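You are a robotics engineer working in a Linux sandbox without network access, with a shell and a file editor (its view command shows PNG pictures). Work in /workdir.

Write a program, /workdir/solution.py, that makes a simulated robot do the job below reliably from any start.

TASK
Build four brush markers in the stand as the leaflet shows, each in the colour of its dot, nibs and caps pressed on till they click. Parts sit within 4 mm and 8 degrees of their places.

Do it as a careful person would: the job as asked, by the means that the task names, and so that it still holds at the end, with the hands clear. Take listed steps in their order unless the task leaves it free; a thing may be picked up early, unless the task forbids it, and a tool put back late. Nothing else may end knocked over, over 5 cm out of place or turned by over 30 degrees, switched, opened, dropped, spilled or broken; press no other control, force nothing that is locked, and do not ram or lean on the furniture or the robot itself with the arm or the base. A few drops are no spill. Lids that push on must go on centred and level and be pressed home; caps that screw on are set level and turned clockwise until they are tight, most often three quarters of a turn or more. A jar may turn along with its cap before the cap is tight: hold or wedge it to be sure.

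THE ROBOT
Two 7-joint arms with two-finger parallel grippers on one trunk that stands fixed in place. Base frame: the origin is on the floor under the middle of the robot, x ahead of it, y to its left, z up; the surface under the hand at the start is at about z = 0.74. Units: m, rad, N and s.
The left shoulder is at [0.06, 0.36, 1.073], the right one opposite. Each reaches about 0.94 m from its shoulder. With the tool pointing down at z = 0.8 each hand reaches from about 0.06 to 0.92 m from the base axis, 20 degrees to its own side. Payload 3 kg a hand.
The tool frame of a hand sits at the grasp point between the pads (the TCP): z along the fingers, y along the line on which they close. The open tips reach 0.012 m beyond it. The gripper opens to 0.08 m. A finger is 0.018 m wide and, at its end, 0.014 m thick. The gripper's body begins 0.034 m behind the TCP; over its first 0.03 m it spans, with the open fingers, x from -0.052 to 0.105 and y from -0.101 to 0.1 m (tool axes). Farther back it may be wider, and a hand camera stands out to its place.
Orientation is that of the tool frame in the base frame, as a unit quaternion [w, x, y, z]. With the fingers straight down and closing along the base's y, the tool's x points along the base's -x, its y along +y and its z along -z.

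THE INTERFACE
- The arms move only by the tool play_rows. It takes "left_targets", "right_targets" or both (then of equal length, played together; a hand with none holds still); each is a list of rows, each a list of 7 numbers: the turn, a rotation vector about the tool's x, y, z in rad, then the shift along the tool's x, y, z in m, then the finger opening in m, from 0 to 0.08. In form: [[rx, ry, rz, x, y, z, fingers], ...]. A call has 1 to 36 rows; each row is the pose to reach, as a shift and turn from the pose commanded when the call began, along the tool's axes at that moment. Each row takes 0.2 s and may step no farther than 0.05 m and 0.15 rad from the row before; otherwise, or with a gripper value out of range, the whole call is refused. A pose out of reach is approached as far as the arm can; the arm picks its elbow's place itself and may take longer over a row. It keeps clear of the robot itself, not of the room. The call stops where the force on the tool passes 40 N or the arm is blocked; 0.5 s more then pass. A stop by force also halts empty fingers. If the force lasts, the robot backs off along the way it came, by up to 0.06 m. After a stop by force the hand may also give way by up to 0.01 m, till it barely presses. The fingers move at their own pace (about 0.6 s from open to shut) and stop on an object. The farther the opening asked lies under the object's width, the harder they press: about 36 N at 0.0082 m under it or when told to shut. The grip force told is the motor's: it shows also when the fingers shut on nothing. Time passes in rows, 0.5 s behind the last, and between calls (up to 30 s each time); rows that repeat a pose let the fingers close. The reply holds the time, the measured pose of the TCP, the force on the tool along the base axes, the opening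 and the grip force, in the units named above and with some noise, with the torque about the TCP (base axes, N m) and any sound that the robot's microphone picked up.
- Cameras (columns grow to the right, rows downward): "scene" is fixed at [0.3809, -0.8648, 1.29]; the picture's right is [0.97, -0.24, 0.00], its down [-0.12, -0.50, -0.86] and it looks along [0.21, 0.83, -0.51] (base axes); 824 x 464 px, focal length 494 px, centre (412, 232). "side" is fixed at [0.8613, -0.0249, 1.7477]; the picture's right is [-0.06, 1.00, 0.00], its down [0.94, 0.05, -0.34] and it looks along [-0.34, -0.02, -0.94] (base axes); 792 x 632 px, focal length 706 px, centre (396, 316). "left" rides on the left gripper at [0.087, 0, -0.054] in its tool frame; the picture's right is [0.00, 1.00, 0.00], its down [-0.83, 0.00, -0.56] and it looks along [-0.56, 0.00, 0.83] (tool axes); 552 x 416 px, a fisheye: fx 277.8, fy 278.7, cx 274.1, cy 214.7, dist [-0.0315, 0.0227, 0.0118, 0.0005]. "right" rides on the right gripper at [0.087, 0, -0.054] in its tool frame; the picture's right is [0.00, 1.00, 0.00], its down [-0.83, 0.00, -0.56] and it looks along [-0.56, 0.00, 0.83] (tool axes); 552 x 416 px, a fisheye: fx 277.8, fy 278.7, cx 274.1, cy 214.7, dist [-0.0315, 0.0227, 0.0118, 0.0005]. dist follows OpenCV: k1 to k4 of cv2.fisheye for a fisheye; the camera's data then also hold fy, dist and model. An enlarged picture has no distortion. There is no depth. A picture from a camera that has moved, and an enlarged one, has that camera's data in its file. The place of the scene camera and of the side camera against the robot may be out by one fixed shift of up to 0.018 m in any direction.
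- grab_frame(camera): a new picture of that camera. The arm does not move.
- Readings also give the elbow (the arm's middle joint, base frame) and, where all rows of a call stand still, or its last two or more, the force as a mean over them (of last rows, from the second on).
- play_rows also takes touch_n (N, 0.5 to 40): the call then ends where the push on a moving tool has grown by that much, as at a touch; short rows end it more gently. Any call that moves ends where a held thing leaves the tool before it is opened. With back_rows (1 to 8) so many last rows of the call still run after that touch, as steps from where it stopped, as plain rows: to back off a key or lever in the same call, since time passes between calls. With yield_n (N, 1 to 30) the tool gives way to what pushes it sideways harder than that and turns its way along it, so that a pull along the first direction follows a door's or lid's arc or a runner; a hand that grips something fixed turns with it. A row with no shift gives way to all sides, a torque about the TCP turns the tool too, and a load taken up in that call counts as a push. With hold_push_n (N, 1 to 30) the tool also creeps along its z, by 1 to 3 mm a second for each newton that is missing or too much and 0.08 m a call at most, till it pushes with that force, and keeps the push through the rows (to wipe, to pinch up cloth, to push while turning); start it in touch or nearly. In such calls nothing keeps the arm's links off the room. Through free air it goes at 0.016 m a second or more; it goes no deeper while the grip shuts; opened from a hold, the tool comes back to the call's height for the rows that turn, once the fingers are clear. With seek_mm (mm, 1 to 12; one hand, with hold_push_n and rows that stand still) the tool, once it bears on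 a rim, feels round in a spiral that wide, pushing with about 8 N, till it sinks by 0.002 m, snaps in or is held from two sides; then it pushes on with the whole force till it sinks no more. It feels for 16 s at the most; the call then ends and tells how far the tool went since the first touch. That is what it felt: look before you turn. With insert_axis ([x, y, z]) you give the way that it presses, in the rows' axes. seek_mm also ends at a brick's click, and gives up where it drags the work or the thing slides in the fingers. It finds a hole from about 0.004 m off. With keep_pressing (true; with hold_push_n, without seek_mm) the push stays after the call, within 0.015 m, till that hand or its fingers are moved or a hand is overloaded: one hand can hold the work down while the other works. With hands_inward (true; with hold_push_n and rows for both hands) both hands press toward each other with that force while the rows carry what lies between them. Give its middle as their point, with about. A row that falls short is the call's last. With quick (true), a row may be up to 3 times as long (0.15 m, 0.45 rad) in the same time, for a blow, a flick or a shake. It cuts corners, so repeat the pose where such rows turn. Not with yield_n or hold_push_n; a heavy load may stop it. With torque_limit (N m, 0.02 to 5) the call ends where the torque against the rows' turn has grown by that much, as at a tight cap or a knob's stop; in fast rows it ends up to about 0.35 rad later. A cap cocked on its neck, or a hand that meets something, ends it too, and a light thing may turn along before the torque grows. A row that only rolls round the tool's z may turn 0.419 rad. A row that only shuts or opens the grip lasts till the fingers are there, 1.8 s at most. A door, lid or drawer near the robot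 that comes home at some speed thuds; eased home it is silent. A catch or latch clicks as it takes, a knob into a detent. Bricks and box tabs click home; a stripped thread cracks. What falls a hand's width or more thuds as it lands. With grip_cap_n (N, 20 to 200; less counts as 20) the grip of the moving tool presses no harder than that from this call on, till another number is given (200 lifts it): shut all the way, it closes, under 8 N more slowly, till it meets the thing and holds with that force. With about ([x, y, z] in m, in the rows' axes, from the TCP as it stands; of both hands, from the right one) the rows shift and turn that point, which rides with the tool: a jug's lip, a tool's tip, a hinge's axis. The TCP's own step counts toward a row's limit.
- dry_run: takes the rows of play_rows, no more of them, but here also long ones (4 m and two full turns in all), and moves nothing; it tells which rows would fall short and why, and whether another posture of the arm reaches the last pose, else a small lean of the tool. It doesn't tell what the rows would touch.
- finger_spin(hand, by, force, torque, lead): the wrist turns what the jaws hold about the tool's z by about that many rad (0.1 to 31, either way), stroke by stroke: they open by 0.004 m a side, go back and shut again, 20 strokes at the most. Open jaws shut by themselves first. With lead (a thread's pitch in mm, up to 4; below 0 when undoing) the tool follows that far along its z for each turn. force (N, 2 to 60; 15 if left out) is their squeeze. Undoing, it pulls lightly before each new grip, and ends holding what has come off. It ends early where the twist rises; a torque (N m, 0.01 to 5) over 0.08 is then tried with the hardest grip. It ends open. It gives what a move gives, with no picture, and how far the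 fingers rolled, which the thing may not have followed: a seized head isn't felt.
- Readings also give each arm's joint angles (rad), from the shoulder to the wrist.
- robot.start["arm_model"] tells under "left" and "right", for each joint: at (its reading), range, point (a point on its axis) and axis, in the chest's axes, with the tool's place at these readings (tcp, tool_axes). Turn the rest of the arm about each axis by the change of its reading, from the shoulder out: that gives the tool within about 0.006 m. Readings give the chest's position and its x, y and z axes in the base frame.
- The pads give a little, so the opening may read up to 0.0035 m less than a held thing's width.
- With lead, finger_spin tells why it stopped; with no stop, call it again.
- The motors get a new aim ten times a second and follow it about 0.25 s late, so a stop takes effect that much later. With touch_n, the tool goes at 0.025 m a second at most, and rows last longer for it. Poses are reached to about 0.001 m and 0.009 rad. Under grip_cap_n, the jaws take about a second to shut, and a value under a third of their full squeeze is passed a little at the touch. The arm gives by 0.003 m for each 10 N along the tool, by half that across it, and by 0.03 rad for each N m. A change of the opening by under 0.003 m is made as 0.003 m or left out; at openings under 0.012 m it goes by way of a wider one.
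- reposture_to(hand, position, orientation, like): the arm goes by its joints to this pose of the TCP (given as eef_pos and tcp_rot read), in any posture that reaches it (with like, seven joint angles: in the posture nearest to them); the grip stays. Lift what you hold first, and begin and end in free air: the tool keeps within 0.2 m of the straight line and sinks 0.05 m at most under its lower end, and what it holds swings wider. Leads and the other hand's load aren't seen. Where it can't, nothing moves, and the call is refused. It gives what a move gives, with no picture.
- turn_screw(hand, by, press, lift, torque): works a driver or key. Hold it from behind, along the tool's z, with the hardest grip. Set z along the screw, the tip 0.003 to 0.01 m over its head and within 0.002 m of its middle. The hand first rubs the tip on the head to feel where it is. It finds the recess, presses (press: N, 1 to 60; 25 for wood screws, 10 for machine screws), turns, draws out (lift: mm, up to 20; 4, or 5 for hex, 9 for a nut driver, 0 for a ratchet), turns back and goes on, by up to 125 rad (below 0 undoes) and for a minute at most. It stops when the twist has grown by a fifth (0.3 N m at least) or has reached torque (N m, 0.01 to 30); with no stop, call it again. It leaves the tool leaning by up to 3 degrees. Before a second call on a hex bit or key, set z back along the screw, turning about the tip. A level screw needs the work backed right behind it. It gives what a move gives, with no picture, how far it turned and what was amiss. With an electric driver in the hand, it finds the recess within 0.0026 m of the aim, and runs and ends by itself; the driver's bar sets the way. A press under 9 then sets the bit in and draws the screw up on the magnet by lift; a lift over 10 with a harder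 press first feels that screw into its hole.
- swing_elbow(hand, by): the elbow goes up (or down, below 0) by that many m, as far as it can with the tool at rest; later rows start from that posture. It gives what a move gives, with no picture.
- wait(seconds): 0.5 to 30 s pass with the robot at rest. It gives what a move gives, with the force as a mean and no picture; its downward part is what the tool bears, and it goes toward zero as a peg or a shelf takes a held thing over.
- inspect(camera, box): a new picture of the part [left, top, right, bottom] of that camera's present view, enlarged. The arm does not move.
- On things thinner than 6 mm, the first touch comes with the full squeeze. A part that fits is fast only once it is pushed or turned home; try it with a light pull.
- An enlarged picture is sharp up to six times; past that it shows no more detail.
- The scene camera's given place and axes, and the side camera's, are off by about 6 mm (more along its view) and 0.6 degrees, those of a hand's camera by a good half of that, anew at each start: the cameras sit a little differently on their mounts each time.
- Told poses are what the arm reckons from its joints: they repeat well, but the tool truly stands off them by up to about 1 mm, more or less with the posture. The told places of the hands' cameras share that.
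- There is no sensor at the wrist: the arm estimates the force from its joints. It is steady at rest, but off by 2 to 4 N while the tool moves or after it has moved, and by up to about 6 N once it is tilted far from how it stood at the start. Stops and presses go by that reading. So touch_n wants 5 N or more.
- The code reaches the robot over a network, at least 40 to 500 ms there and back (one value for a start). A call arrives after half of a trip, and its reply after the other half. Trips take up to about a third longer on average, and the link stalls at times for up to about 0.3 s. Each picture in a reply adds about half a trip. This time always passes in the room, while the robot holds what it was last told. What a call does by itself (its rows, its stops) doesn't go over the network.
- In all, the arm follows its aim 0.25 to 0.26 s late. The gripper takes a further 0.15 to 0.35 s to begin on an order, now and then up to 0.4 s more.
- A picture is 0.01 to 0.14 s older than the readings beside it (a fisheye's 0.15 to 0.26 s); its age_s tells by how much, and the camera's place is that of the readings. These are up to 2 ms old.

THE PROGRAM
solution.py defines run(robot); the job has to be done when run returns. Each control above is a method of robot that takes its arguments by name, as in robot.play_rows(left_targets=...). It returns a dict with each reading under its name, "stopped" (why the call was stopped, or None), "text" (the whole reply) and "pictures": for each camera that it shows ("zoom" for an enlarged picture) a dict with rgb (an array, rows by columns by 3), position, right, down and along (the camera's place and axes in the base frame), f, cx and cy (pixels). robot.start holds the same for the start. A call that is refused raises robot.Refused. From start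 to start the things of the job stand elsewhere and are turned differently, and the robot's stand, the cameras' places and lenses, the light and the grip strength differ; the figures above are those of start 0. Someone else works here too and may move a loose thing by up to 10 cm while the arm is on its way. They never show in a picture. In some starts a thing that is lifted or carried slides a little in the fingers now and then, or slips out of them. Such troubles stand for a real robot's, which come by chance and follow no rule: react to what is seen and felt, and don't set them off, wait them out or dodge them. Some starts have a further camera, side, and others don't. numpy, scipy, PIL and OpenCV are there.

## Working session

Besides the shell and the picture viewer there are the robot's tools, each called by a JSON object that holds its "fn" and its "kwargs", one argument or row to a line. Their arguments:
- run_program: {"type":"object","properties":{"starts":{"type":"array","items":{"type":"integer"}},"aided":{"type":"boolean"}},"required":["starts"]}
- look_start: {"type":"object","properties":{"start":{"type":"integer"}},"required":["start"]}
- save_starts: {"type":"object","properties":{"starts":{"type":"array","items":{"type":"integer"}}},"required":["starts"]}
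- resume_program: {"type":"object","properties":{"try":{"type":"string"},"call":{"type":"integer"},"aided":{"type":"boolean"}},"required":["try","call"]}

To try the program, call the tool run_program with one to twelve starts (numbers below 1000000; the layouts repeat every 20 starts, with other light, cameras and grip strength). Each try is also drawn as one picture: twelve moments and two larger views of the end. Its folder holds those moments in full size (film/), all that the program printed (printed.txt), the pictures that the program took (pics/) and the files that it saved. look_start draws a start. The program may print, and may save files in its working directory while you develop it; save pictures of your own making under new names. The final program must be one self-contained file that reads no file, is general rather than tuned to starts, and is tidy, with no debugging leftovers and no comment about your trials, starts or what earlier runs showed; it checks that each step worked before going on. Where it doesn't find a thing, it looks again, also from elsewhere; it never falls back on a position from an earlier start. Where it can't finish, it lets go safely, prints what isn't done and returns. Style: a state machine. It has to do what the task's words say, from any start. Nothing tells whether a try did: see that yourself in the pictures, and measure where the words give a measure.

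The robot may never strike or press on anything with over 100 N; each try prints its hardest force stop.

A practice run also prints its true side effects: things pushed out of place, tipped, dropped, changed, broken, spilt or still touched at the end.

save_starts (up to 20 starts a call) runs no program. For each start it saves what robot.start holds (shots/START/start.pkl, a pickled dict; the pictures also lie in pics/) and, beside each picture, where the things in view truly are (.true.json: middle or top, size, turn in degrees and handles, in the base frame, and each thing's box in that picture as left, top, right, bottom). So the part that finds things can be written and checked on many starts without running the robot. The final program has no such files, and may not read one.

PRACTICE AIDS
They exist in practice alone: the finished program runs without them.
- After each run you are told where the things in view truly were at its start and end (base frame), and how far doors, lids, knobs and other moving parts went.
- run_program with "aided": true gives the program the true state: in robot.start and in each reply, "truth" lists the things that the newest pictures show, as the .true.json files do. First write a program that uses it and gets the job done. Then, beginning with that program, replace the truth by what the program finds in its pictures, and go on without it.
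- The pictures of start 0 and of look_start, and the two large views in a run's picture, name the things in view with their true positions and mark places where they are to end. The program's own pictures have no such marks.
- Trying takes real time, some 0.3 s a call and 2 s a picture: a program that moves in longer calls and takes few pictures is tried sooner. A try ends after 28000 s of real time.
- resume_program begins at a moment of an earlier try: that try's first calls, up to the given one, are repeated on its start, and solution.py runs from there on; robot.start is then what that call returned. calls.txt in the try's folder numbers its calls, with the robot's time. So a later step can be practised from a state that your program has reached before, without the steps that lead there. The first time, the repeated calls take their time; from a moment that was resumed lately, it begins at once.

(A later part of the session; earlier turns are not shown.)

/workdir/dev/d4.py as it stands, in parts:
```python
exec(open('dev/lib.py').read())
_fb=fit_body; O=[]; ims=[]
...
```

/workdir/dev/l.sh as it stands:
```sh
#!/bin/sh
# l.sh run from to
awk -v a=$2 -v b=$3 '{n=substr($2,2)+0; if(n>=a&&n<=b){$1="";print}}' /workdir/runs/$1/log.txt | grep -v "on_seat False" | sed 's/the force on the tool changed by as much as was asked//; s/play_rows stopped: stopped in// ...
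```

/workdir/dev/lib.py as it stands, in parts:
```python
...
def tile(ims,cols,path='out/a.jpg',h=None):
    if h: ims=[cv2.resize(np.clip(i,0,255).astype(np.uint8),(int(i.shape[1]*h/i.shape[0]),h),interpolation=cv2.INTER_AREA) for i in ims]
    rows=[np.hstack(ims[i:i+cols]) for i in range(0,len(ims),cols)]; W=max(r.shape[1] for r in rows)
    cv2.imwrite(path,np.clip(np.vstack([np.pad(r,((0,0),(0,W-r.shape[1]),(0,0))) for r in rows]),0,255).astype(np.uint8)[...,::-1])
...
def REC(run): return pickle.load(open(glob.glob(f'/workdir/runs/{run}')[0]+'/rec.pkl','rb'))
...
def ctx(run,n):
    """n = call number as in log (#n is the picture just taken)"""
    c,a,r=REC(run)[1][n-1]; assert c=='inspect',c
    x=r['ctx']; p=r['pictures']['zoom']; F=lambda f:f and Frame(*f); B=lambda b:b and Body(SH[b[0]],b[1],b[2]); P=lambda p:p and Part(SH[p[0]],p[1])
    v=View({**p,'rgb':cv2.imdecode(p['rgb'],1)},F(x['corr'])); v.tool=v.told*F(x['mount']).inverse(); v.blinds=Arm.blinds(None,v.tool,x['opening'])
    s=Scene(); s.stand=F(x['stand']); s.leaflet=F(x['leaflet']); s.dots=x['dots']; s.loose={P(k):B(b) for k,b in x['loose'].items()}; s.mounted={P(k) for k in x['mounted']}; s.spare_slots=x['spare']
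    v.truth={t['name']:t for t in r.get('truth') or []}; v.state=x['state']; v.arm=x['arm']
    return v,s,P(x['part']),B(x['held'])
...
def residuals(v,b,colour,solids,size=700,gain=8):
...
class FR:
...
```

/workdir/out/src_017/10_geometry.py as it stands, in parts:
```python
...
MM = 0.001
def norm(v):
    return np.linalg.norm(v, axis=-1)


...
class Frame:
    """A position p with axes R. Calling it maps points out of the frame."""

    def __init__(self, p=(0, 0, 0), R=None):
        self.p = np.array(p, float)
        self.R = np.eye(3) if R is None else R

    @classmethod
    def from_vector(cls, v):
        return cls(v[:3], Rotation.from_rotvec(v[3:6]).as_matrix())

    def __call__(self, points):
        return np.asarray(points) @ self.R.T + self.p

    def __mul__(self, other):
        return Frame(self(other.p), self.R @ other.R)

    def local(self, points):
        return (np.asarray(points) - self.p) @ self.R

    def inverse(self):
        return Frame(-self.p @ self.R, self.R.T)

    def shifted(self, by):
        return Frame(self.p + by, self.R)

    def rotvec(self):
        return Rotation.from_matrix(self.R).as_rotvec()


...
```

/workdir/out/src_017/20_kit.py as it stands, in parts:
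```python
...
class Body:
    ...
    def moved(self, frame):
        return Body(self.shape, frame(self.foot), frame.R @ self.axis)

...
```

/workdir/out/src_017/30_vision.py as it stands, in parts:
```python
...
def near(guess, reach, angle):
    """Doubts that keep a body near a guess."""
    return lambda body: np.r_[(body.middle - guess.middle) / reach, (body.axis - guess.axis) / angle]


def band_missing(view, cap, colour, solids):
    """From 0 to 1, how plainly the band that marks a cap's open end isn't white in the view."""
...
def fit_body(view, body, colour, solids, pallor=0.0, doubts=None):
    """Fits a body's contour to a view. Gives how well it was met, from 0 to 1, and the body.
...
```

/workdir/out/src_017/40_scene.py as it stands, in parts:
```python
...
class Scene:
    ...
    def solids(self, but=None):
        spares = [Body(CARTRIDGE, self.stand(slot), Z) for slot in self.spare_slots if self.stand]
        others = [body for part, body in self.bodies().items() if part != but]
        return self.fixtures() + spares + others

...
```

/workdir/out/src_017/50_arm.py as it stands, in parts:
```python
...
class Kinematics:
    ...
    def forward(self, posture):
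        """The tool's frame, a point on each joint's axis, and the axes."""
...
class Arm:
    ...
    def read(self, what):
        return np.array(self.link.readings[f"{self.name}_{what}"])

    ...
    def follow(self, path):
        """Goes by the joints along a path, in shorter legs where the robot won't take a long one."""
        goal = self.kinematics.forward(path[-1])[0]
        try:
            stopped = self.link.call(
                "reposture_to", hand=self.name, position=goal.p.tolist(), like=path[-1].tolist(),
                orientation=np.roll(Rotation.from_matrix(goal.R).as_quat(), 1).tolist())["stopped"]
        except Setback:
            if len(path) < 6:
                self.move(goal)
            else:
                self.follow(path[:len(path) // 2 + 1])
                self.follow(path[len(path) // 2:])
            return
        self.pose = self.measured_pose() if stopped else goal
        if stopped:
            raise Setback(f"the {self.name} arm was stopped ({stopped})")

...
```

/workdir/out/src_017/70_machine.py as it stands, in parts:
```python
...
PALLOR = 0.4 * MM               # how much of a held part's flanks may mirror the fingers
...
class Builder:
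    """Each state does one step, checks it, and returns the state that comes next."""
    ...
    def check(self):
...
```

```bash
cd /workdir && sh dev/l.sh 017_start69 480 500; python3 - <<'E'
import pickle,numpy as np
st,rec=pickle.load(open('runs/017_start62/rec.pkl','rb'))
print(rec[333][2])
for i in range(330,384):
    n,k,d=rec[i]
    if isinstance(d,dict) and 'right_eef_pos' in d: print(i+1,n[:4],d['right_eef_pos'],np.round(d['right_joint angles'],1).tolist())
st,rec=pickle.load(open('runs/017_start69/rec.pkl','rb'))
for i in range(485,499):
    n,k,d=rec[i]
    if isinstance(d,dict) and 'right_eef_pos' in d: print(i+1,d['right_eef_pos'],d['right_contact_force'],d.get('heard'))
E
```

```text
 #480 ALIGN| #482 held 0.87 tilt 50.0 st 36.5 bite 7.7 y -0.8 vs truth [1.6, -1.1, -2.0] -1deg| #482 seat 0.58 [2.0, 0.0, 0.4] held-seat [-0.1, -1.0, 39.8]| #484 held 0.77 tilt -131.7 st 19.6 bite 5.8 y -0.9 vs truth [3.5, -0.8, 3.7] 177deg| #484 CARRY| #484 LAY_DOWN| #484 route r up 0.03 down 0.12 dq 4.4| #488 sink short 0.0 F [0.6, -5.9, 3.8]| #490 LOCATE| #490 route r up 0.00 down 0.00 dq 2.7| #492 r saw ye.cap84 vs truth [0.0, -0.2, -3.2] 0deg| #492 CHOOSE| #492 APPROACH| #493 route r up 0.00 down 0.00 dq 2.6| #496 confirm True ye.cap93 vs truth [0.9, 0.6, -3.2] 0deg| #496 REACH_DOWN| #497  row 13 (right hand): the force on the tool passed its limit at 40 N (the readin heard: None F [-0.3, -6.2, 4.7]| #498 sink short 2.8 F [1.1, -6.4, 1.6]| #498 GRASP| #500 right got tilt 50.0 st 29.0 bite 9.0 y 0.0 open 0.0203 q [-0.2, 0.2, 0.5, 2.7, -2.6, 0.5, -0.4]| #500 CARRY| #500 route r up 0.06 down 0.06 dq 2.1|
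it found no way there; nothing moved
331 play [0.3311, -0.2195, 0.9116] [2.4, 1.3, -1.8, 2.8, 1.2, 1.5, -0.7]
333 play [0.3311, -0.2194, 0.9117] [2.4, 1.3, -1.8, 2.8, 1.2, 1.5, -0.7]
335 repo [0.3575, -0.4197, 0.9261] [2.2, 0.6, -1.7, 2.9, -0.7, 1.0, -0.6]
341 play [0.366, -0.4149, 0.9173] [2.2, 0.7, -1.6, 2.9, -0.7, 0.8, -0.7]
343 play [0.3744, -0.4082, 0.9075] [2.1, 0.8, -1.6, 2.9, -0.7, 0.7, -0.8]
346 play [0.3809, -0.3986, 0.897] [2.1, 0.9, -1.5, 3.0, -0.6, 0.5, -0.9]
348 play [0.3841, -0.3909, 0.8887] [2.2, 0.9, -1.5, 3.0, -0.5, 0.4, -1.0]
352 play [0.3878, -0.3785, 0.8764] [2.1, 1.0, -1.4, 3.0, -0.5, 0.3, -1.1]
354 play [0.3871, -0.3773, 0.8753] [2.2, 1.0, -1.4, 3.0, -0.5, 0.2, -1.1]
357 play [0.3871, -0.3774, 0.8754] [2.2, 1.0, -1.4, 3.0, -0.5, 0.2, -1.1]
359 play [0.3871, -0.3774, 0.8754] [2.2, 1.0, -1.4, 3.0, -0.5, 0.2, -1.1]
364 play [0.3871, -0.3774, 0.8754] [2.2, 1.0, -1.4, 3.0, -0.5, 0.2, -1.1]
366 play [0.3871, -0.3774, 0.8754] [2.2, 1.0, -1.4, 3.0, -0.5, 0.2, -1.1]
369 play [0.3871, -0.3774, 0.8754] [2.2, 1.0, -1.4, 3.0, -0.5, 0.2, -1.1]
371 play [0.3871, -0.3774, 0.8754] [2.2, 1.0, -1.4, 3.0, -0.5, 0.2, -1.1]
375 play [0.3871, -0.3774, 0.8754] [2.2, 1.0, -1.4, 3.0, -0.5, 0.2, -1.1]
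377 play [0.3871, -0.3774, 0.8754] [2.2, 1.0, -1.4, 3.0, -0.5, 0.2, -1.1]
380 play [0.3871, -0.3774, 0.8754] [2.2, 1.0, -1.4, 3.0, -0.5, 0.2, -1.1]
382 play [0.3871, -0.3774, 0.8754] [2.2, 1.0, -1.4, 3.0, -0.5, 0.2, -1.1]
383 play [0.3871, -0.3774, 0.8754] [2.2, 1.0, -1.4, 3.0, -0.5, 0.2, -1.1]
486 [0.4416, -0.2404, 0.9298] [0.0, -3.5, 1.8] None
487 [0.4419, -0.2406, 0.8093] [1.6, -7.4, 2.2] None
488 [0.442, -0.2413, 0.7697] [0.6, -5.9, 3.8] None
489 [0.4419, -0.2413, 0.7698] [0.5, -6.0, 3.9] None
490 [0.4414, -0.2413, 0.8147] [2.5, -3.7, -0.7] None
491 [0.4713, -0.2359, 0.9098] [0.8, -0.8, -0.5] None
493 [0.4713, -0.2361, 0.9097] [0.8, -0.8, -0.4] None
494 [0.4489, -0.2404, 0.8052] [-0.4, -3.6, 4.4] None
495 [0.4491, -0.2404, 0.8054] [-0.4, -3.5, 4.5] None
497 [0.4497, -0.2401, 0.7672] [-0.3, -6.2, 4.7] None
498 [0.4497, -0.24, 0.7681] [1.1, -6.4, 1.6] None
499 [0.4496, -0.24, 0.7681] [1.1, -6.3, 1.6] None
```

```bash
cd /workdir
python3 - <<'E'
exec(open('dev/lib.py').read())
st,rec=REC('017_start62')
for i in (345,353,358): print(i+1,rec[i][2]['stopped'],rec[i][2]['text'][:520].replace('\n',' '),'\n')
for i in range(322,410):
    n,k,d=rec[i]
    if n=='reposture_to' and (i<336 or i>382): print(i+1,np.round(k['position'],2).tolist(),np.round(k['like'],1).tolist(),d[:60] if isinstance(d,str) else np.round(d['right_joint angles'],1).tolist())
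ims=[]
for n in (482,484):
    v,s,p,h=ctx('017_start69',n); e=h.moved(v.tool); sup,b=fit_body(v,e,p.colour,s.solids(),PALLOR,near(e,3*MM,.03)); print(sup,band_missing(v,b,p.colour,s.solids())); ims.append(residuals(v,b,p.colour,s.solids(),500))
tile(ims,2)
E
```

```text
346 None clock: 660.0 left_eef_pos: [0.3296, 0.5602, 1.113] left_tcp_rot: [0.001, -0.174, 0.985, 0.0] left_contact_force: [-0.6, 0.9, 1.0] left_ft_torque: [-0.08, -0.22, 0.09] left_opening: 0.0201 left_gripper_force: 0.0 left_joint angles: [-0.3, -0.738, -0.284, 2.604, -0.199, 1.258, -0.103] left_elbow: [-0.0938, 0.3361, 1.3599] right_eef_pos: [0.3809, -0.3986, 0.897] right_tcp_rot: [0.346, 0.696, -0.458, 0.433] right_contact_force: [0.1, -0.6, 1.3] right_ft_torque: [-0.27, 0.13, -0.12] right_opening: 0.033 right_gripper_fo 

354 None clock: 664.8 left_eef_pos: [0.3296, 0.5602, 1.113] left_tcp_rot: [0.001, -0.174, 0.985, 0.0] left_contact_force: [0.4, 0.7, 1.0] left_ft_torque: [-0.1, -0.14, 0.07] left_opening: 0.0201 left_gripper_force: 0.1 left_joint angles: [-0.3, -0.738, -0.284, 2.604, -0.199, 1.258, -0.103] left_elbow: [-0.0938, 0.3361, 1.3599] right_eef_pos: [0.3871, -0.3773, 0.8753] right_tcp_rot: [0.306, 0.77, -0.373, 0.417] right_contact_force: [-0.2, -0.2, 1.9] right_ft_torque: [0.03, 0.09, -0.11] right_opening: 0.033 right_gripper_forc 

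359 None clock: 667.5 left_eef_pos: [0.3296, 0.5603, 1.113] left_tcp_rot: [0.001, -0.174, 0.985, 0.0] left_contact_force: [0.5, 0.8, 0.9] left_ft_torque: [-0.13, -0.13, 0.07] left_opening: 0.0201 left_gripper_force: 0.1 left_joint angles: [-0.3, -0.738, -0.284, 2.604, -0.199, 1.258, -0.103] left_elbow: [-0.0938, 0.3361, 1.3599] right_eef_pos: [0.3871, -0.3774, 0.8754] right_tcp_rot: [0.306, 0.77, -0.373, 0.417] right_contact_force: [-0.2, -0.3, 2.0] right_ft_torque: [0.06, 0.08, -0.12] right_opening: 0.033 right_gripper_for 

330 [0.33, -0.22, 0.97] [2.4, 1.4, -2.0, 2.8, 1.1, 1.6, -0.7] [2.4, 1.4, -2.0, 2.8, 1.1, 1.6, -0.6]
334 [0.31, -0.22, 0.81] [2.0, -0.2, -1.6, 3.0, -2.7, 0.5, -0.5] it found no way there; nothing moved
335 [0.36, -0.42, 0.93] [2.2, 0.6, -1.7, 2.9, -0.7, 1.0, -0.6] [2.2, 0.6, -1.7, 2.9, -0.7, 1.0, -0.6]
336 [0.31, -0.22, 0.81] [2.0, -0.2, -1.6, 3.0, -2.7, 0.5, -0.5] it found no way there; nothing moved
385 [0.32, -0.21, 0.91] [1.7, -1.2, -1.3, 2.8, -1.2, 1.4, 0.5] [1.7, -1.1, -1.3, 2.8, -1.1, 1.3, 0.5]
387 [0.31, -0.22, 0.81] [-1.1, 0.1, 1.5, 2.9, -2.7, 0.4, -0.4] it found no way there; nothing moved
388 [0.47, -0.31, 1.05] [0.3, -0.5, 0.1, 2.9, -1.9, 0.9, 0.1] [0.3, -0.5, 0.1, 2.9, -1.9, 0.9, 0.1]
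389 [0.31, -0.22, 0.81] [-1.1, 0.1, 1.5, 2.9, -2.7, 0.4, -0.4] it found no way there; nothing moved
390 [0.42, -0.29, 0.88] [-0.4, -0.2, 0.8, 2.9, -2.3, 0.7, -0.2] [-0.4, -0.2, 0.8, 2.9, -2.3, 0.7, -0.2]
391 [0.31, -0.22, 0.81] [-1.1, 0.1, 1.5, 2.9, -2.7, 0.4, -0.4] it found no way there; nothing moved
392 [0.36, -0.26, 0.82] [-0.8, -0.0, 1.2, 2.9, -2.5, 0.5, -0.3] [-0.7, -0.0, 1.1, 2.9, -2.5, 0.5, -0.3]
393 [0.31, -0.22, 0.81] [-1.1, 0.1, 1.5, 2.9, -2.7, 0.4, -0.4] it found no way there; nothing moved
394 [0.33, -0.24, 0.81] [-1.0, 0.1, 1.4, 2.9, -2.6, 0.5, -0.3] [-0.9, 0.1, 1.3, 2.9, -2.6, 0.5, -0.3]
395 [0.31, -0.22, 0.81] [-1.1, 0.1, 1.5, 2.9, -2.7, 0.4, -0.4] it found no way there; nothing moved
396 [0.32, -0.23, 0.81] [-1.1, 0.1, 1.4, 2.9, -2.7, 0.5, -0.4] it found no way there; nothing moved
398 [0.31, -0.22, 0.81] [-1.1, 0.1, 1.5, 2.9, -2.7, 0.4, -0.4] it found no way there; nothing moved
405 [0.34, -0.12, 1.04] [0.6, -0.7, -0.2, 3.0, -1.7, 0.0, 0.8] [0.6, -0.7, -0.2, 3.0, -1.7, 0.0, 0.7]
406 [0.49, 0.11, 1.13] [2.4, 0.6, -1.6, 2.2, -0.5, 0.4, 1.4] [2.4, 0.6, -1.6, 2.2, -0.5, 0.4, 1.4]
0.8307026498025692 0.0
0.4401402490593565 0.0
```

View /workdir/out/a.jpg

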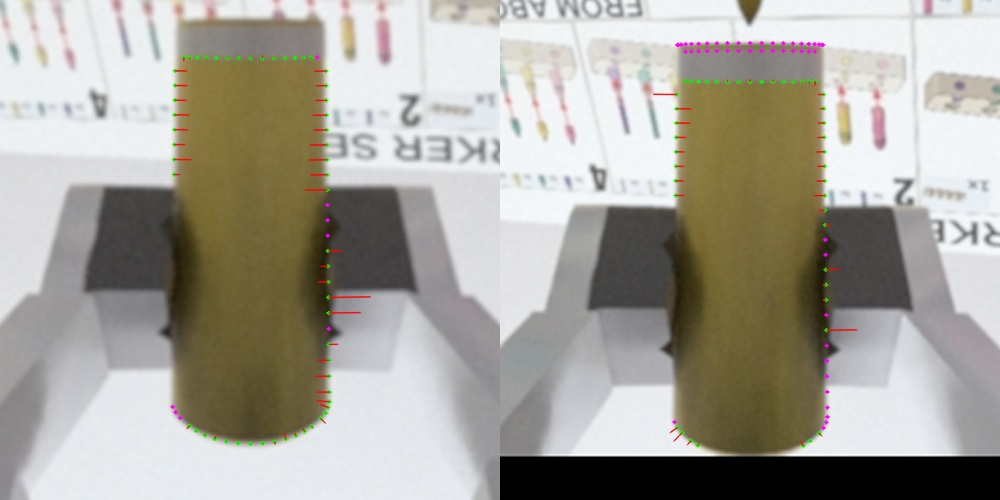

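```bash
cd /workdir && sed -n '/^class Shape/,$p' src/20_kit.py; python3 - <<'E'
import pickle
st,rec=pickle.load(open('runs/017_start62/rec.pkl','rb'))
print(rec[358][2]['text'][520:]); print([k for k in rec[358][2] if 'left' not in k and 'right' not in k])
E
```

```text
class Shape:
    """A turned part, given in mm. Stations run along its axis, from the end that goes down.

    outline: (station, radius) pairs     bands: the stations of its white rings
    seat: its lower end over the stand   stroke: how far it slides in or on
    grips: the stations to hold it by    drop: how far it may sink home by itself
    """

    def __init__(self, name, outline, bands, seat, stroke, grips, drop):
        self.name = name
        self.stations, self.radii = np.array(outline, float).T * MM
        self.bands = np.array(bands, float).reshape(-1, 2) * MM
        self.grips = np.array(grips) * MM
        self.seat, self.stroke, self.drop = seat * MM, stroke * MM, drop * MM
        self.clicks = not drop
        self.length = self.stations[-1]
        self.radius = self.radii.max()
        self.reversible = np.allclose(self.radii, self.radii[::-1])

    def radius_at(self, station):
        return np.interp(station, self.stations, self.radii)


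BARREL = Shape("barrel", [(0, 8.2), (1.6, 9.8), (78, 9.8), (78.01, 6.87), (85, 6.87), (86, 6.2)],
               bands=[(66, 70), (72, 73)], seat=-36, stroke=36, grips=(50, 47, 60, 70), drop=26)
CARTRIDGE = Shape("cartridge", [(0, 3.9), (1, 4.9), (87, 4.9), (88, 3.9)],
                  bands=[(4, 8), (80, 84)], seat=-24, stroke=74, grips=(78, 68, 58), drop=40)
NIB = Shape("nib", [(0, 8.6), (24, 8.6), (27.1, 7.7), (36, 3.55), (36.01, 3.05), (40, 2.8),
                    (44, 1.7), (47, 0.3)], bands=[], seat=42, stroke=22, grips=(20, 23), drop=0)
CAP = Shape("cap", [(0, 10.5), (50, 10.5), (51, 9.5)],
            bands=[(1, 5)], seat=42, stroke=47, grips=(29, 36, 22), drop=0)
SHAPES = (BARREL, CARTRIDGE, NIB, CAP)

Part = namedtuple("Part", "shape colour")

# Hue and how far it may stray (degrees); the saturation that a part shows at least, and by how
# much that falls for each degree of hue, which tells yellow from wood; brightness against white.
Paint = namedtuple("Paint", "hue stray least fall brightness")
COLOURS = {"pink": Paint(345, 26, 0.3, 0, 1.2), "yellow": Paint(53, 16, 0.48, 0.01, 1.2),
           "teal": Paint(168, 32, 0.33, 0, 0.77), "purple": Paint(282, 37, 0.33, 0, 0.82)}

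# The stand's frame: origin on its top amid the holes, y along them, dots on the -x side.
HOLES = np.outer([-1.5, -0.5, 0.5, 1.5], Y) * 58 * MM
HOLE_RADIUS = 11.4 * MM
DOT_RADIUS = 8 * MM
TOP_DOTS = HOLES - 30 * MM * X
FRONT_DOTS = HOLES - 43 * MM * X - 22.4 * MM * Z
SLOTS = np.array([(52, 185 + 44 * i, -40) for i in range(5)]) * MM
BOARD_TOP = -44 * MM
TABLE_TOP = -56 * MM

# The board and what is built onto it, as blocks in the stand's frame (mm).
STAND = ((-43, 27), (-125, 125), (-44, 0))
MARKERS = ((-20, 20), (-107, 107), (0, 105))
TABLE = ((-2000, 2000), (-2000, 2000), (-300, -56))
BOARD = ((-248, 121), (-400, 400), (-100, -44))
HOLDER = ((37, 67), (165, 381), (-44, -18))
RAILS = [((x - 4, x + 4), (166, 384), (-44, -36)) for x in (-123, -68)]
CHOCKS = [((x - 4, x + 4), (y + side * 10.5, y + side * 14), (-36, -28))
          for x in (-123, -68) for y in range(189, 355, 55) for side in (-1, 1)]
STRIPS = [((x - 15, x + 15), (-372, -172), (-44, -40)) for x in (-68, 32)]
PEGS = [((x - r, x + r), (y - r, y + r), (-40, -31))
        for x, r in ((-68, 6), (32, 7)) for y in range(-355, -189, 55)]
NEXT_WORKPLACE = ((45, 500), (-1500, -525), (-56, 10))
FIXTURES = [TABLE, BOARD, STAND, HOLDER, *RAILS, *CHOCKS, *STRIPS, *PEGS, NEXT_WORKPLACE]
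LEAFLET_WIDTH, LEAFLET_HEIGHT, LEAFLET_LEAN = 415, 305, 30


class Body:
    """A shape somewhere in space: its lower end and the direction to its top."""

    def __init__(self, shape, foot, axis):
        self.shape = shape
        self.foot = np.array(foot, float)
        self.axis = unit(np.array(axis, float))

    @classmethod
    def around(cls, shape, middle, axis):
        return cls(shape, middle - unit(axis) * shape.length / 2, axis)

    @property
    def middle(self):
        return self.at(self.shape.length / 2)

    @property
    def upright(self):
        return abs(self.axis[2]) > 0.9

    def at(self, station):
        return self.foot + np.multiply.outer(station, self.axis)

    def moved(self, frame):
        return Body(self.shape, frame(self.foot), frame.R @ self.axis)

    def shifted(self, by):
        return Body(self.shape, self.foot + by, self.axis)

    def turned(self, hinge, degrees):
        return Body.around(self.shape, self.middle, turn(hinge, degrees) @ self.axis)

    def flipped(self):
        """The body end for end, with its colour where it was: a cap's band moves to the far side."""
        shift = CAP.bands[0, 1] * (self.shape is CAP)
        return Body.around(self.shape, self.middle + shift * self.axis, -self.axis)

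    def facing(self, way):
        """The same body; where its ends are alike, with the one that points that way as its top."""
        return self.flipped() if self.shape.reversible and self.axis @ way < 0 else self

    def motion_to(self, other):
        """The motion with the least turn that brings this body into the other's place."""
        R = turn_onto(self.axis, other.axis)
        return Frame(other.foot - R @ self.foot, R)

    def apart(self, other):
        """How far the ends of the two bodies are from each other at most."""
        ends = np.array([0, self.shape.length])
        return norm(self.at(ends) - other.at(ends)).max()

    def rings(self, stations, count=16):
        radii = self.shape.radius_at(stations)
        return self.at(stations)[:, None] + np.multiply.outer(radii, spokes(self.axis, count))

    def surface(self):
        return self.rings(steps(0, self.shape.length, 6 * MM), 12).reshape(-1, 3)

    def distance(self, points):
        offset = points - self.foot
        station = offset @ self.axis
        side = np.sqrt(abs((offset ** 2).sum(-1) - station ** 2)) - self.shape.radius_at(station)
        end = np.maximum(-station, station - self.shape.length)
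        return (np.hypot(np.maximum(side, 0), np.maximum(end, 0))
                + np.minimum(np.maximum(side, end), 0))

    def hides(self, eye, points):
        """Whether the body lies between the eye and each of the points."""
        back = unit(eye - points)
        nearest = ((self.middle - points) * back).sum(-1)
        reach = np.maximum(nearest[:, None] + steps(-0.04, 0.04, 2 * MM), 0)
        return self.distance(points[:, None] + back[:, None] * reach[..., None]).min(1) < -0.2 * MM

    def contour(self, eye, finest=0, others=()):
        """Where its colour is seen to end: points, tangents, outward directions, glare.

        Glare is where a face is seen so flat that it may look white. Left out are the borders
        of stripes narrower than finest, and outlines that overlap this or the other bodies.
        """
        shape, axis, pitch = self.shape, self.axis, 2 * MM
        height = (eye - self.foot) @ axis
        toward = eye - self.at(height)
        span = max(norm(toward), 1e-6)
        toward = toward / span
        side = np.cross(axis, toward)
        stations = np.r_[0, shape.stations, shape.length]
        radii = np.r_[0, shape.radii, 0]
        faces = unit(np.stack([np.diff(stations), -np.diff(radii)], 1))

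        def circle(radius):
            angles = steps(-np.pi, np.pi, 0.75 * pitch / radius)[:-1]
            return np.outer(np.cos(angles), toward) + np.outer(np.sin(angles), side)

        def facing(points, normals):
            return (unit(eye - points) * normals).sum(1, keepdims=True)

        def distinct(station):
            widths = abs(np.r_[0, shape.bands.ravel()] - station) * span / norm(eye - self.at(station))
            return (widths < finest).sum() < 2

        def piece(points, tangents, outward, glare=0.0):
            return np.stack(np.broadcast_arrays(points, tangents, outward, glare), 1)

        def flanks(i, outward, upward):
            cosine = (radii[i] - (height - stations[i]) * upward / max(outward, 1e-6)) / span
            if stations[i + 1] - stations[i] > 2.5 * MM and abs(cosine) < 1:
                along = steps(stations[i] + MM, stations[i + 1] - MM, pitch)
                for low, high in shape.bands:
                    along = along[(along < low - MM) | (along > high + MM)]
                for sign in (-1, 1):
                    radial = cosine * toward + sign * np.sqrt(1 - cosine ** 2) * side
                    yield piece(self.at(along) + np.outer(shape.radius_at(along), radial),
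                                outward * axis - upward * radial, outward * radial + upward * axis)

        def rims(i, outward, upward):
            convex = i and faces[i - 1, 0] * upward > faces[i - 1, 1] * outward
            if convex and radii[i] > MM:
                radials = circle(radii[i])
                points = self.at(stations[i]) + radii[i] * radials
                below, above = (face[0] * radials + face[1] * axis for face in faces[i - 1:i + 1])
                low, high = facing(points, below), facing(points, above)
                end = low * (i == 1)
                plain = (low * high < 0) & (distinct(stations[i]) | (end >= 0.25))
                outward = unit(below * abs(high) + above * abs(low))
                glare = (0 < end) & (end < 0.25)
                yield piece(points, np.cross(axis, radials), outward, glare)[plain[:, 0]]

        def border(station, sign):
            radials = circle(shape.radius)
            points = self.at(station) + shape.radius * radials
            front = (facing(points, radials)[:, 0] > 0.35) & distinct(station)
            return piece(points, np.cross(axis, radials), sign * axis)[front]

        outline = np.vstack([line for i, face in enumerate(faces)
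                             for lines in (flanks, rims) for line in lines(i, *face)])
        beyond = eye + 3 * (outline[:, 0] + 0.5 * MM * outline[:, 2] - eye)
        free = ~np.any([body.hides(eye, beyond) for body in (self, *others)], 0)
        borders = [border(*edge) for band in shape.bands for edge in zip(band, (1, -1))]
        points, tangents, outward, glare = np.vstack([outline[free], *borders]).swapaxes(0, 1)
        return points, tangents, outward, glare[:, :1]


ce: 0.1
right_joint angles: [2.152, 0.962, -1.438, 3.019, -0.476, 0.248, -1.101]
right_elbow: [-0.017, -0.0928, 1.245]
right hand out of reach, approached as far as the arm can: row 1 (row 1: the arm would meet the robot's body; short by 0.01 m and 0.07 rad)
right joints allow a turn about the tool's z of: [3.316, 0.0]
chest position: [0.0, 0.0001, 1.073]
chest axes: [[1.0, 0.0, 0.0], [0.0, 1.0, 0.0], [0.0, 0.0, 1.0]]
['stopped', 'text', 'clock', 'chest position', 'chest axes', 'truth']
```

```bash
cd /workdir
python3 - <<'E'
exec(open('dev/lib.py').read())
W=[]
for run in [os.path.basename(r) for r in glob.glob('runs/01[567]_*')]:
    st,rec=REC(run); b=Builder(FR(st))
    for i,(n,k,d) in enumerate(rec):
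        if isinstance(d,dict) and 'left_eef_pos' in d:
            for a in b.arms:
                t,P,A=a.kinematics.forward(np.array(d[a.name+'_joint angles']))
                short=(a.name+' hand out of reach') in d['text']
                if short and not (run=='017_start62' and 357<i<384): print(run,i+1,P[3].round(3),P[4].round(3),P[6].round(3),t.p.round(3),d['text'].split('as far as the arm can:')[1].split('\n')[0][:130])
                W.append((P[4][0],abs(P[4][1]),P[4][2],P[6][0],abs(P[6][1]),P[6][2],short))
W=np.array(W); W=W[W[:,6]==0]
for y in np.arange(0,.45,.05):
    w=W[(W[:,1]>=y)&(W[:,1]<y+.05)]; print(round(y,2),w[w[:,0].argmin()][:6].round(3))
st,rec=REC('017_start62'); a=Builder(FR(st)).arms[0]
for i in (333,336,337,338,339,386): print(i+1,a.kinematics.forward(np.array(rec[i][1]['like']))[1][[3,4,6]].round(3).tolist())
E
```

```text
017_start62 354 [-0.017 -0.093  1.245] [ 0.251 -0.269  1.019] [ 0.346 -0.298  0.922] [ 0.387 -0.377  0.875]  row 1 (row 1: the arm would meet the robot's body; short by 0.012 m and 0.087 rad)
017_start62 357 [-0.017 -0.093  1.245] [ 0.251 -0.269  1.019] [ 0.346 -0.298  0.922] [ 0.387 -0.377  0.875]  row 1 (row 1: the arm would meet the robot's body; short by 0.014 m and 0.105 rad)
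0.0 [0.229 0.041 1.042 0.326 0.055 0.945]
0.05 [0.215 0.059 1.246 0.281 0.048 1.125]
0.1 [0.182 0.127 1.043 0.278 0.142 0.944]
0.15 [0.27  0.177 1.163 0.358 0.18  1.056]
0.2 [0.172 0.218 1.332 0.296 0.265 1.29 ]
0.25 [0.251 0.269 1.019 0.346 0.298 0.922]
0.3 [0.312 0.307 1.055 0.284 0.269 0.925]
0.35 [0.326 0.396 1.047 0.366 0.405 0.915]
0.4 [0.276 0.432 1.13  0.323 0.472 1.006]
334 [[0.161, -0.386, 1.382], [0.277, -0.273, 1.025], [0.26, -0.237, 0.892]]
337 [[0.109, -0.278, 1.386], [0.289, -0.267, 1.037], [0.329, -0.278, 0.905]]
338 [[0.073, -0.228, 1.371], [0.294, -0.261, 1.048], [0.35, -0.307, 0.93]]
339 [[0.056, -0.207, 1.362], [0.296, -0.257, 1.054], [0.354, -0.317, 0.944]]
340 [[0.046, -0.195, 1.355], [0.296, -0.254, 1.058], [0.354, -0.322, 0.952]]
387 [[0.155, -0.368, 1.385], [0.278, -0.267, 1.026], [0.26, -0.238, 0.892]]
```

View /workdir/start0/pics/000_scene.png

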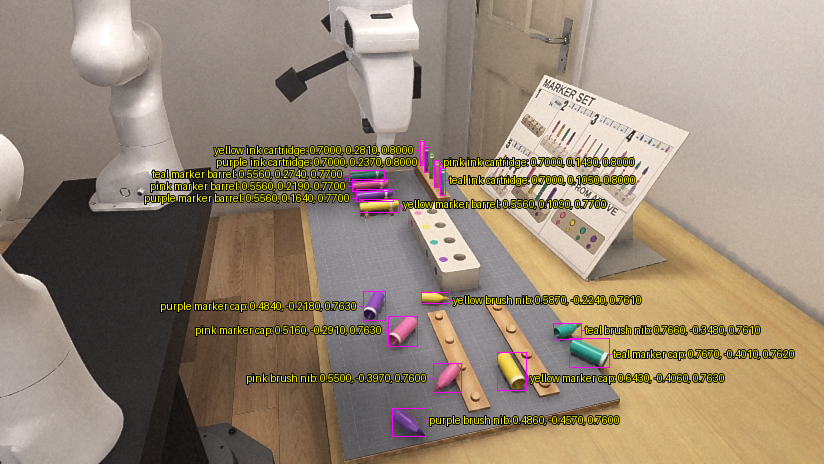

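```bash
cd /workdir && python3 - <<'E'
exec(open('dev/lib.py').read())
O=[]
for run in [os.path.basename(r) for r in glob.glob('runs/01[567]_*')]:
    st,rec=REC(run); b=Builder(FR(st))
    for i,(n,k,d) in enumerate(rec):
        if n=='reposture_to':
            a=b.arms[k['hand']=='left']; q=np.array(k['like']); P=a.kinematics.forward(q)[1]
            if q[3]>2.78 or norm((P[6]-P[0])[:2])<.29: O.append((round(q[3],2),round(norm((P[4]-P[0])[:2]),2),round(norm((P[6]-P[0])[:2]),2),round(P[4][2],2),'R' if isinstance(d,str) else 'ok'))
print(' | '.join(' '.join(map(str,o)) for o in sorted(set(O))))
E
```

```text
2.64 0.32 0.26 0.95 ok | 2.64 0.34 0.24 1.02 ok | 2.66 0.32 0.26 0.99 ok | 2.71 0.18 0.25 1.33 ok | 2.74 0.31 0.25 1.1 R | 2.74 0.31 0.25 1.1 ok | 2.75 0.3 0.25 1.0 ok | 2.79 0.26 0.35 1.21 ok | 2.79 0.28 0.32 1.15 ok | 2.79 0.29 0.36 1.13 ok | 2.79 0.29 0.37 1.13 ok | 2.8 0.28 0.35 1.16 ok | 2.8 0.29 0.28 1.03 ok | 2.8 0.29 0.36 1.13 ok | 2.81 0.28 0.28 1.02 ok | 2.81 0.28 0.31 1.02 ok | 2.81 0.28 0.32 1.12 ok | 2.81 0.28 0.39 1.11 ok | 2.82 0.28 0.24 1.03 R | 2.82 0.28 0.24 1.03 ok | 2.82 0.28 0.31 1.12 ok | 2.82 0.28 0.36 1.04 ok | 2.83 0.28 0.32 1.13 ok | 2.84 0.27 0.31 1.02 ok | 2.85 0.27 0.27 1.08 R | 2.85 0.27 0.27 1.08 ok | 2.85 0.27 0.34 1.13 ok | 2.88 0.26 0.31 1.04 ok | 2.89 0.24 0.34 1.16 ok | 2.89 0.26 0.3 1.06 R | 2.89 0.26 0.3 1.06 ok | 2.9 0.26 0.24 1.06 ok | 2.9 0.26 0.3 1.05 R | 2.91 0.25 0.29 1.04 R | 2.91 0.25 0.29 1.05 R | 2.92 0.25 0.28 1.04 R | 2.92 0.25 0.28 1.08 ok | 2.92 0.25 0.29 1.04 R | 2.92 0.25 0.3 1.06 ok | 2.93 0.24 0.26 1.03 ok | 2.93 0.24 0.27 1.03 R | 2.93 0.24 0.28 1.03 R | 2.94 0.24 0.24 1.03 R | 2.94 0.24 0.24 1.03 ok | 2.94 0.24 0.26 1.03 R | 2.95 0.23 0.24 1.03 R | 2.95 0.24 0.23 1.03 R | 2.95 0.24 0.25 1.03 R | 2.96 0.23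 0.23 1.02 R | 2.97 0.21 0.3 1.18 ok | 2.97 0.23 0.29 1.13 ok | 2.97 0.24 0.25 1.08 R | 2.97 0.24 0.25 1.08 ok
```

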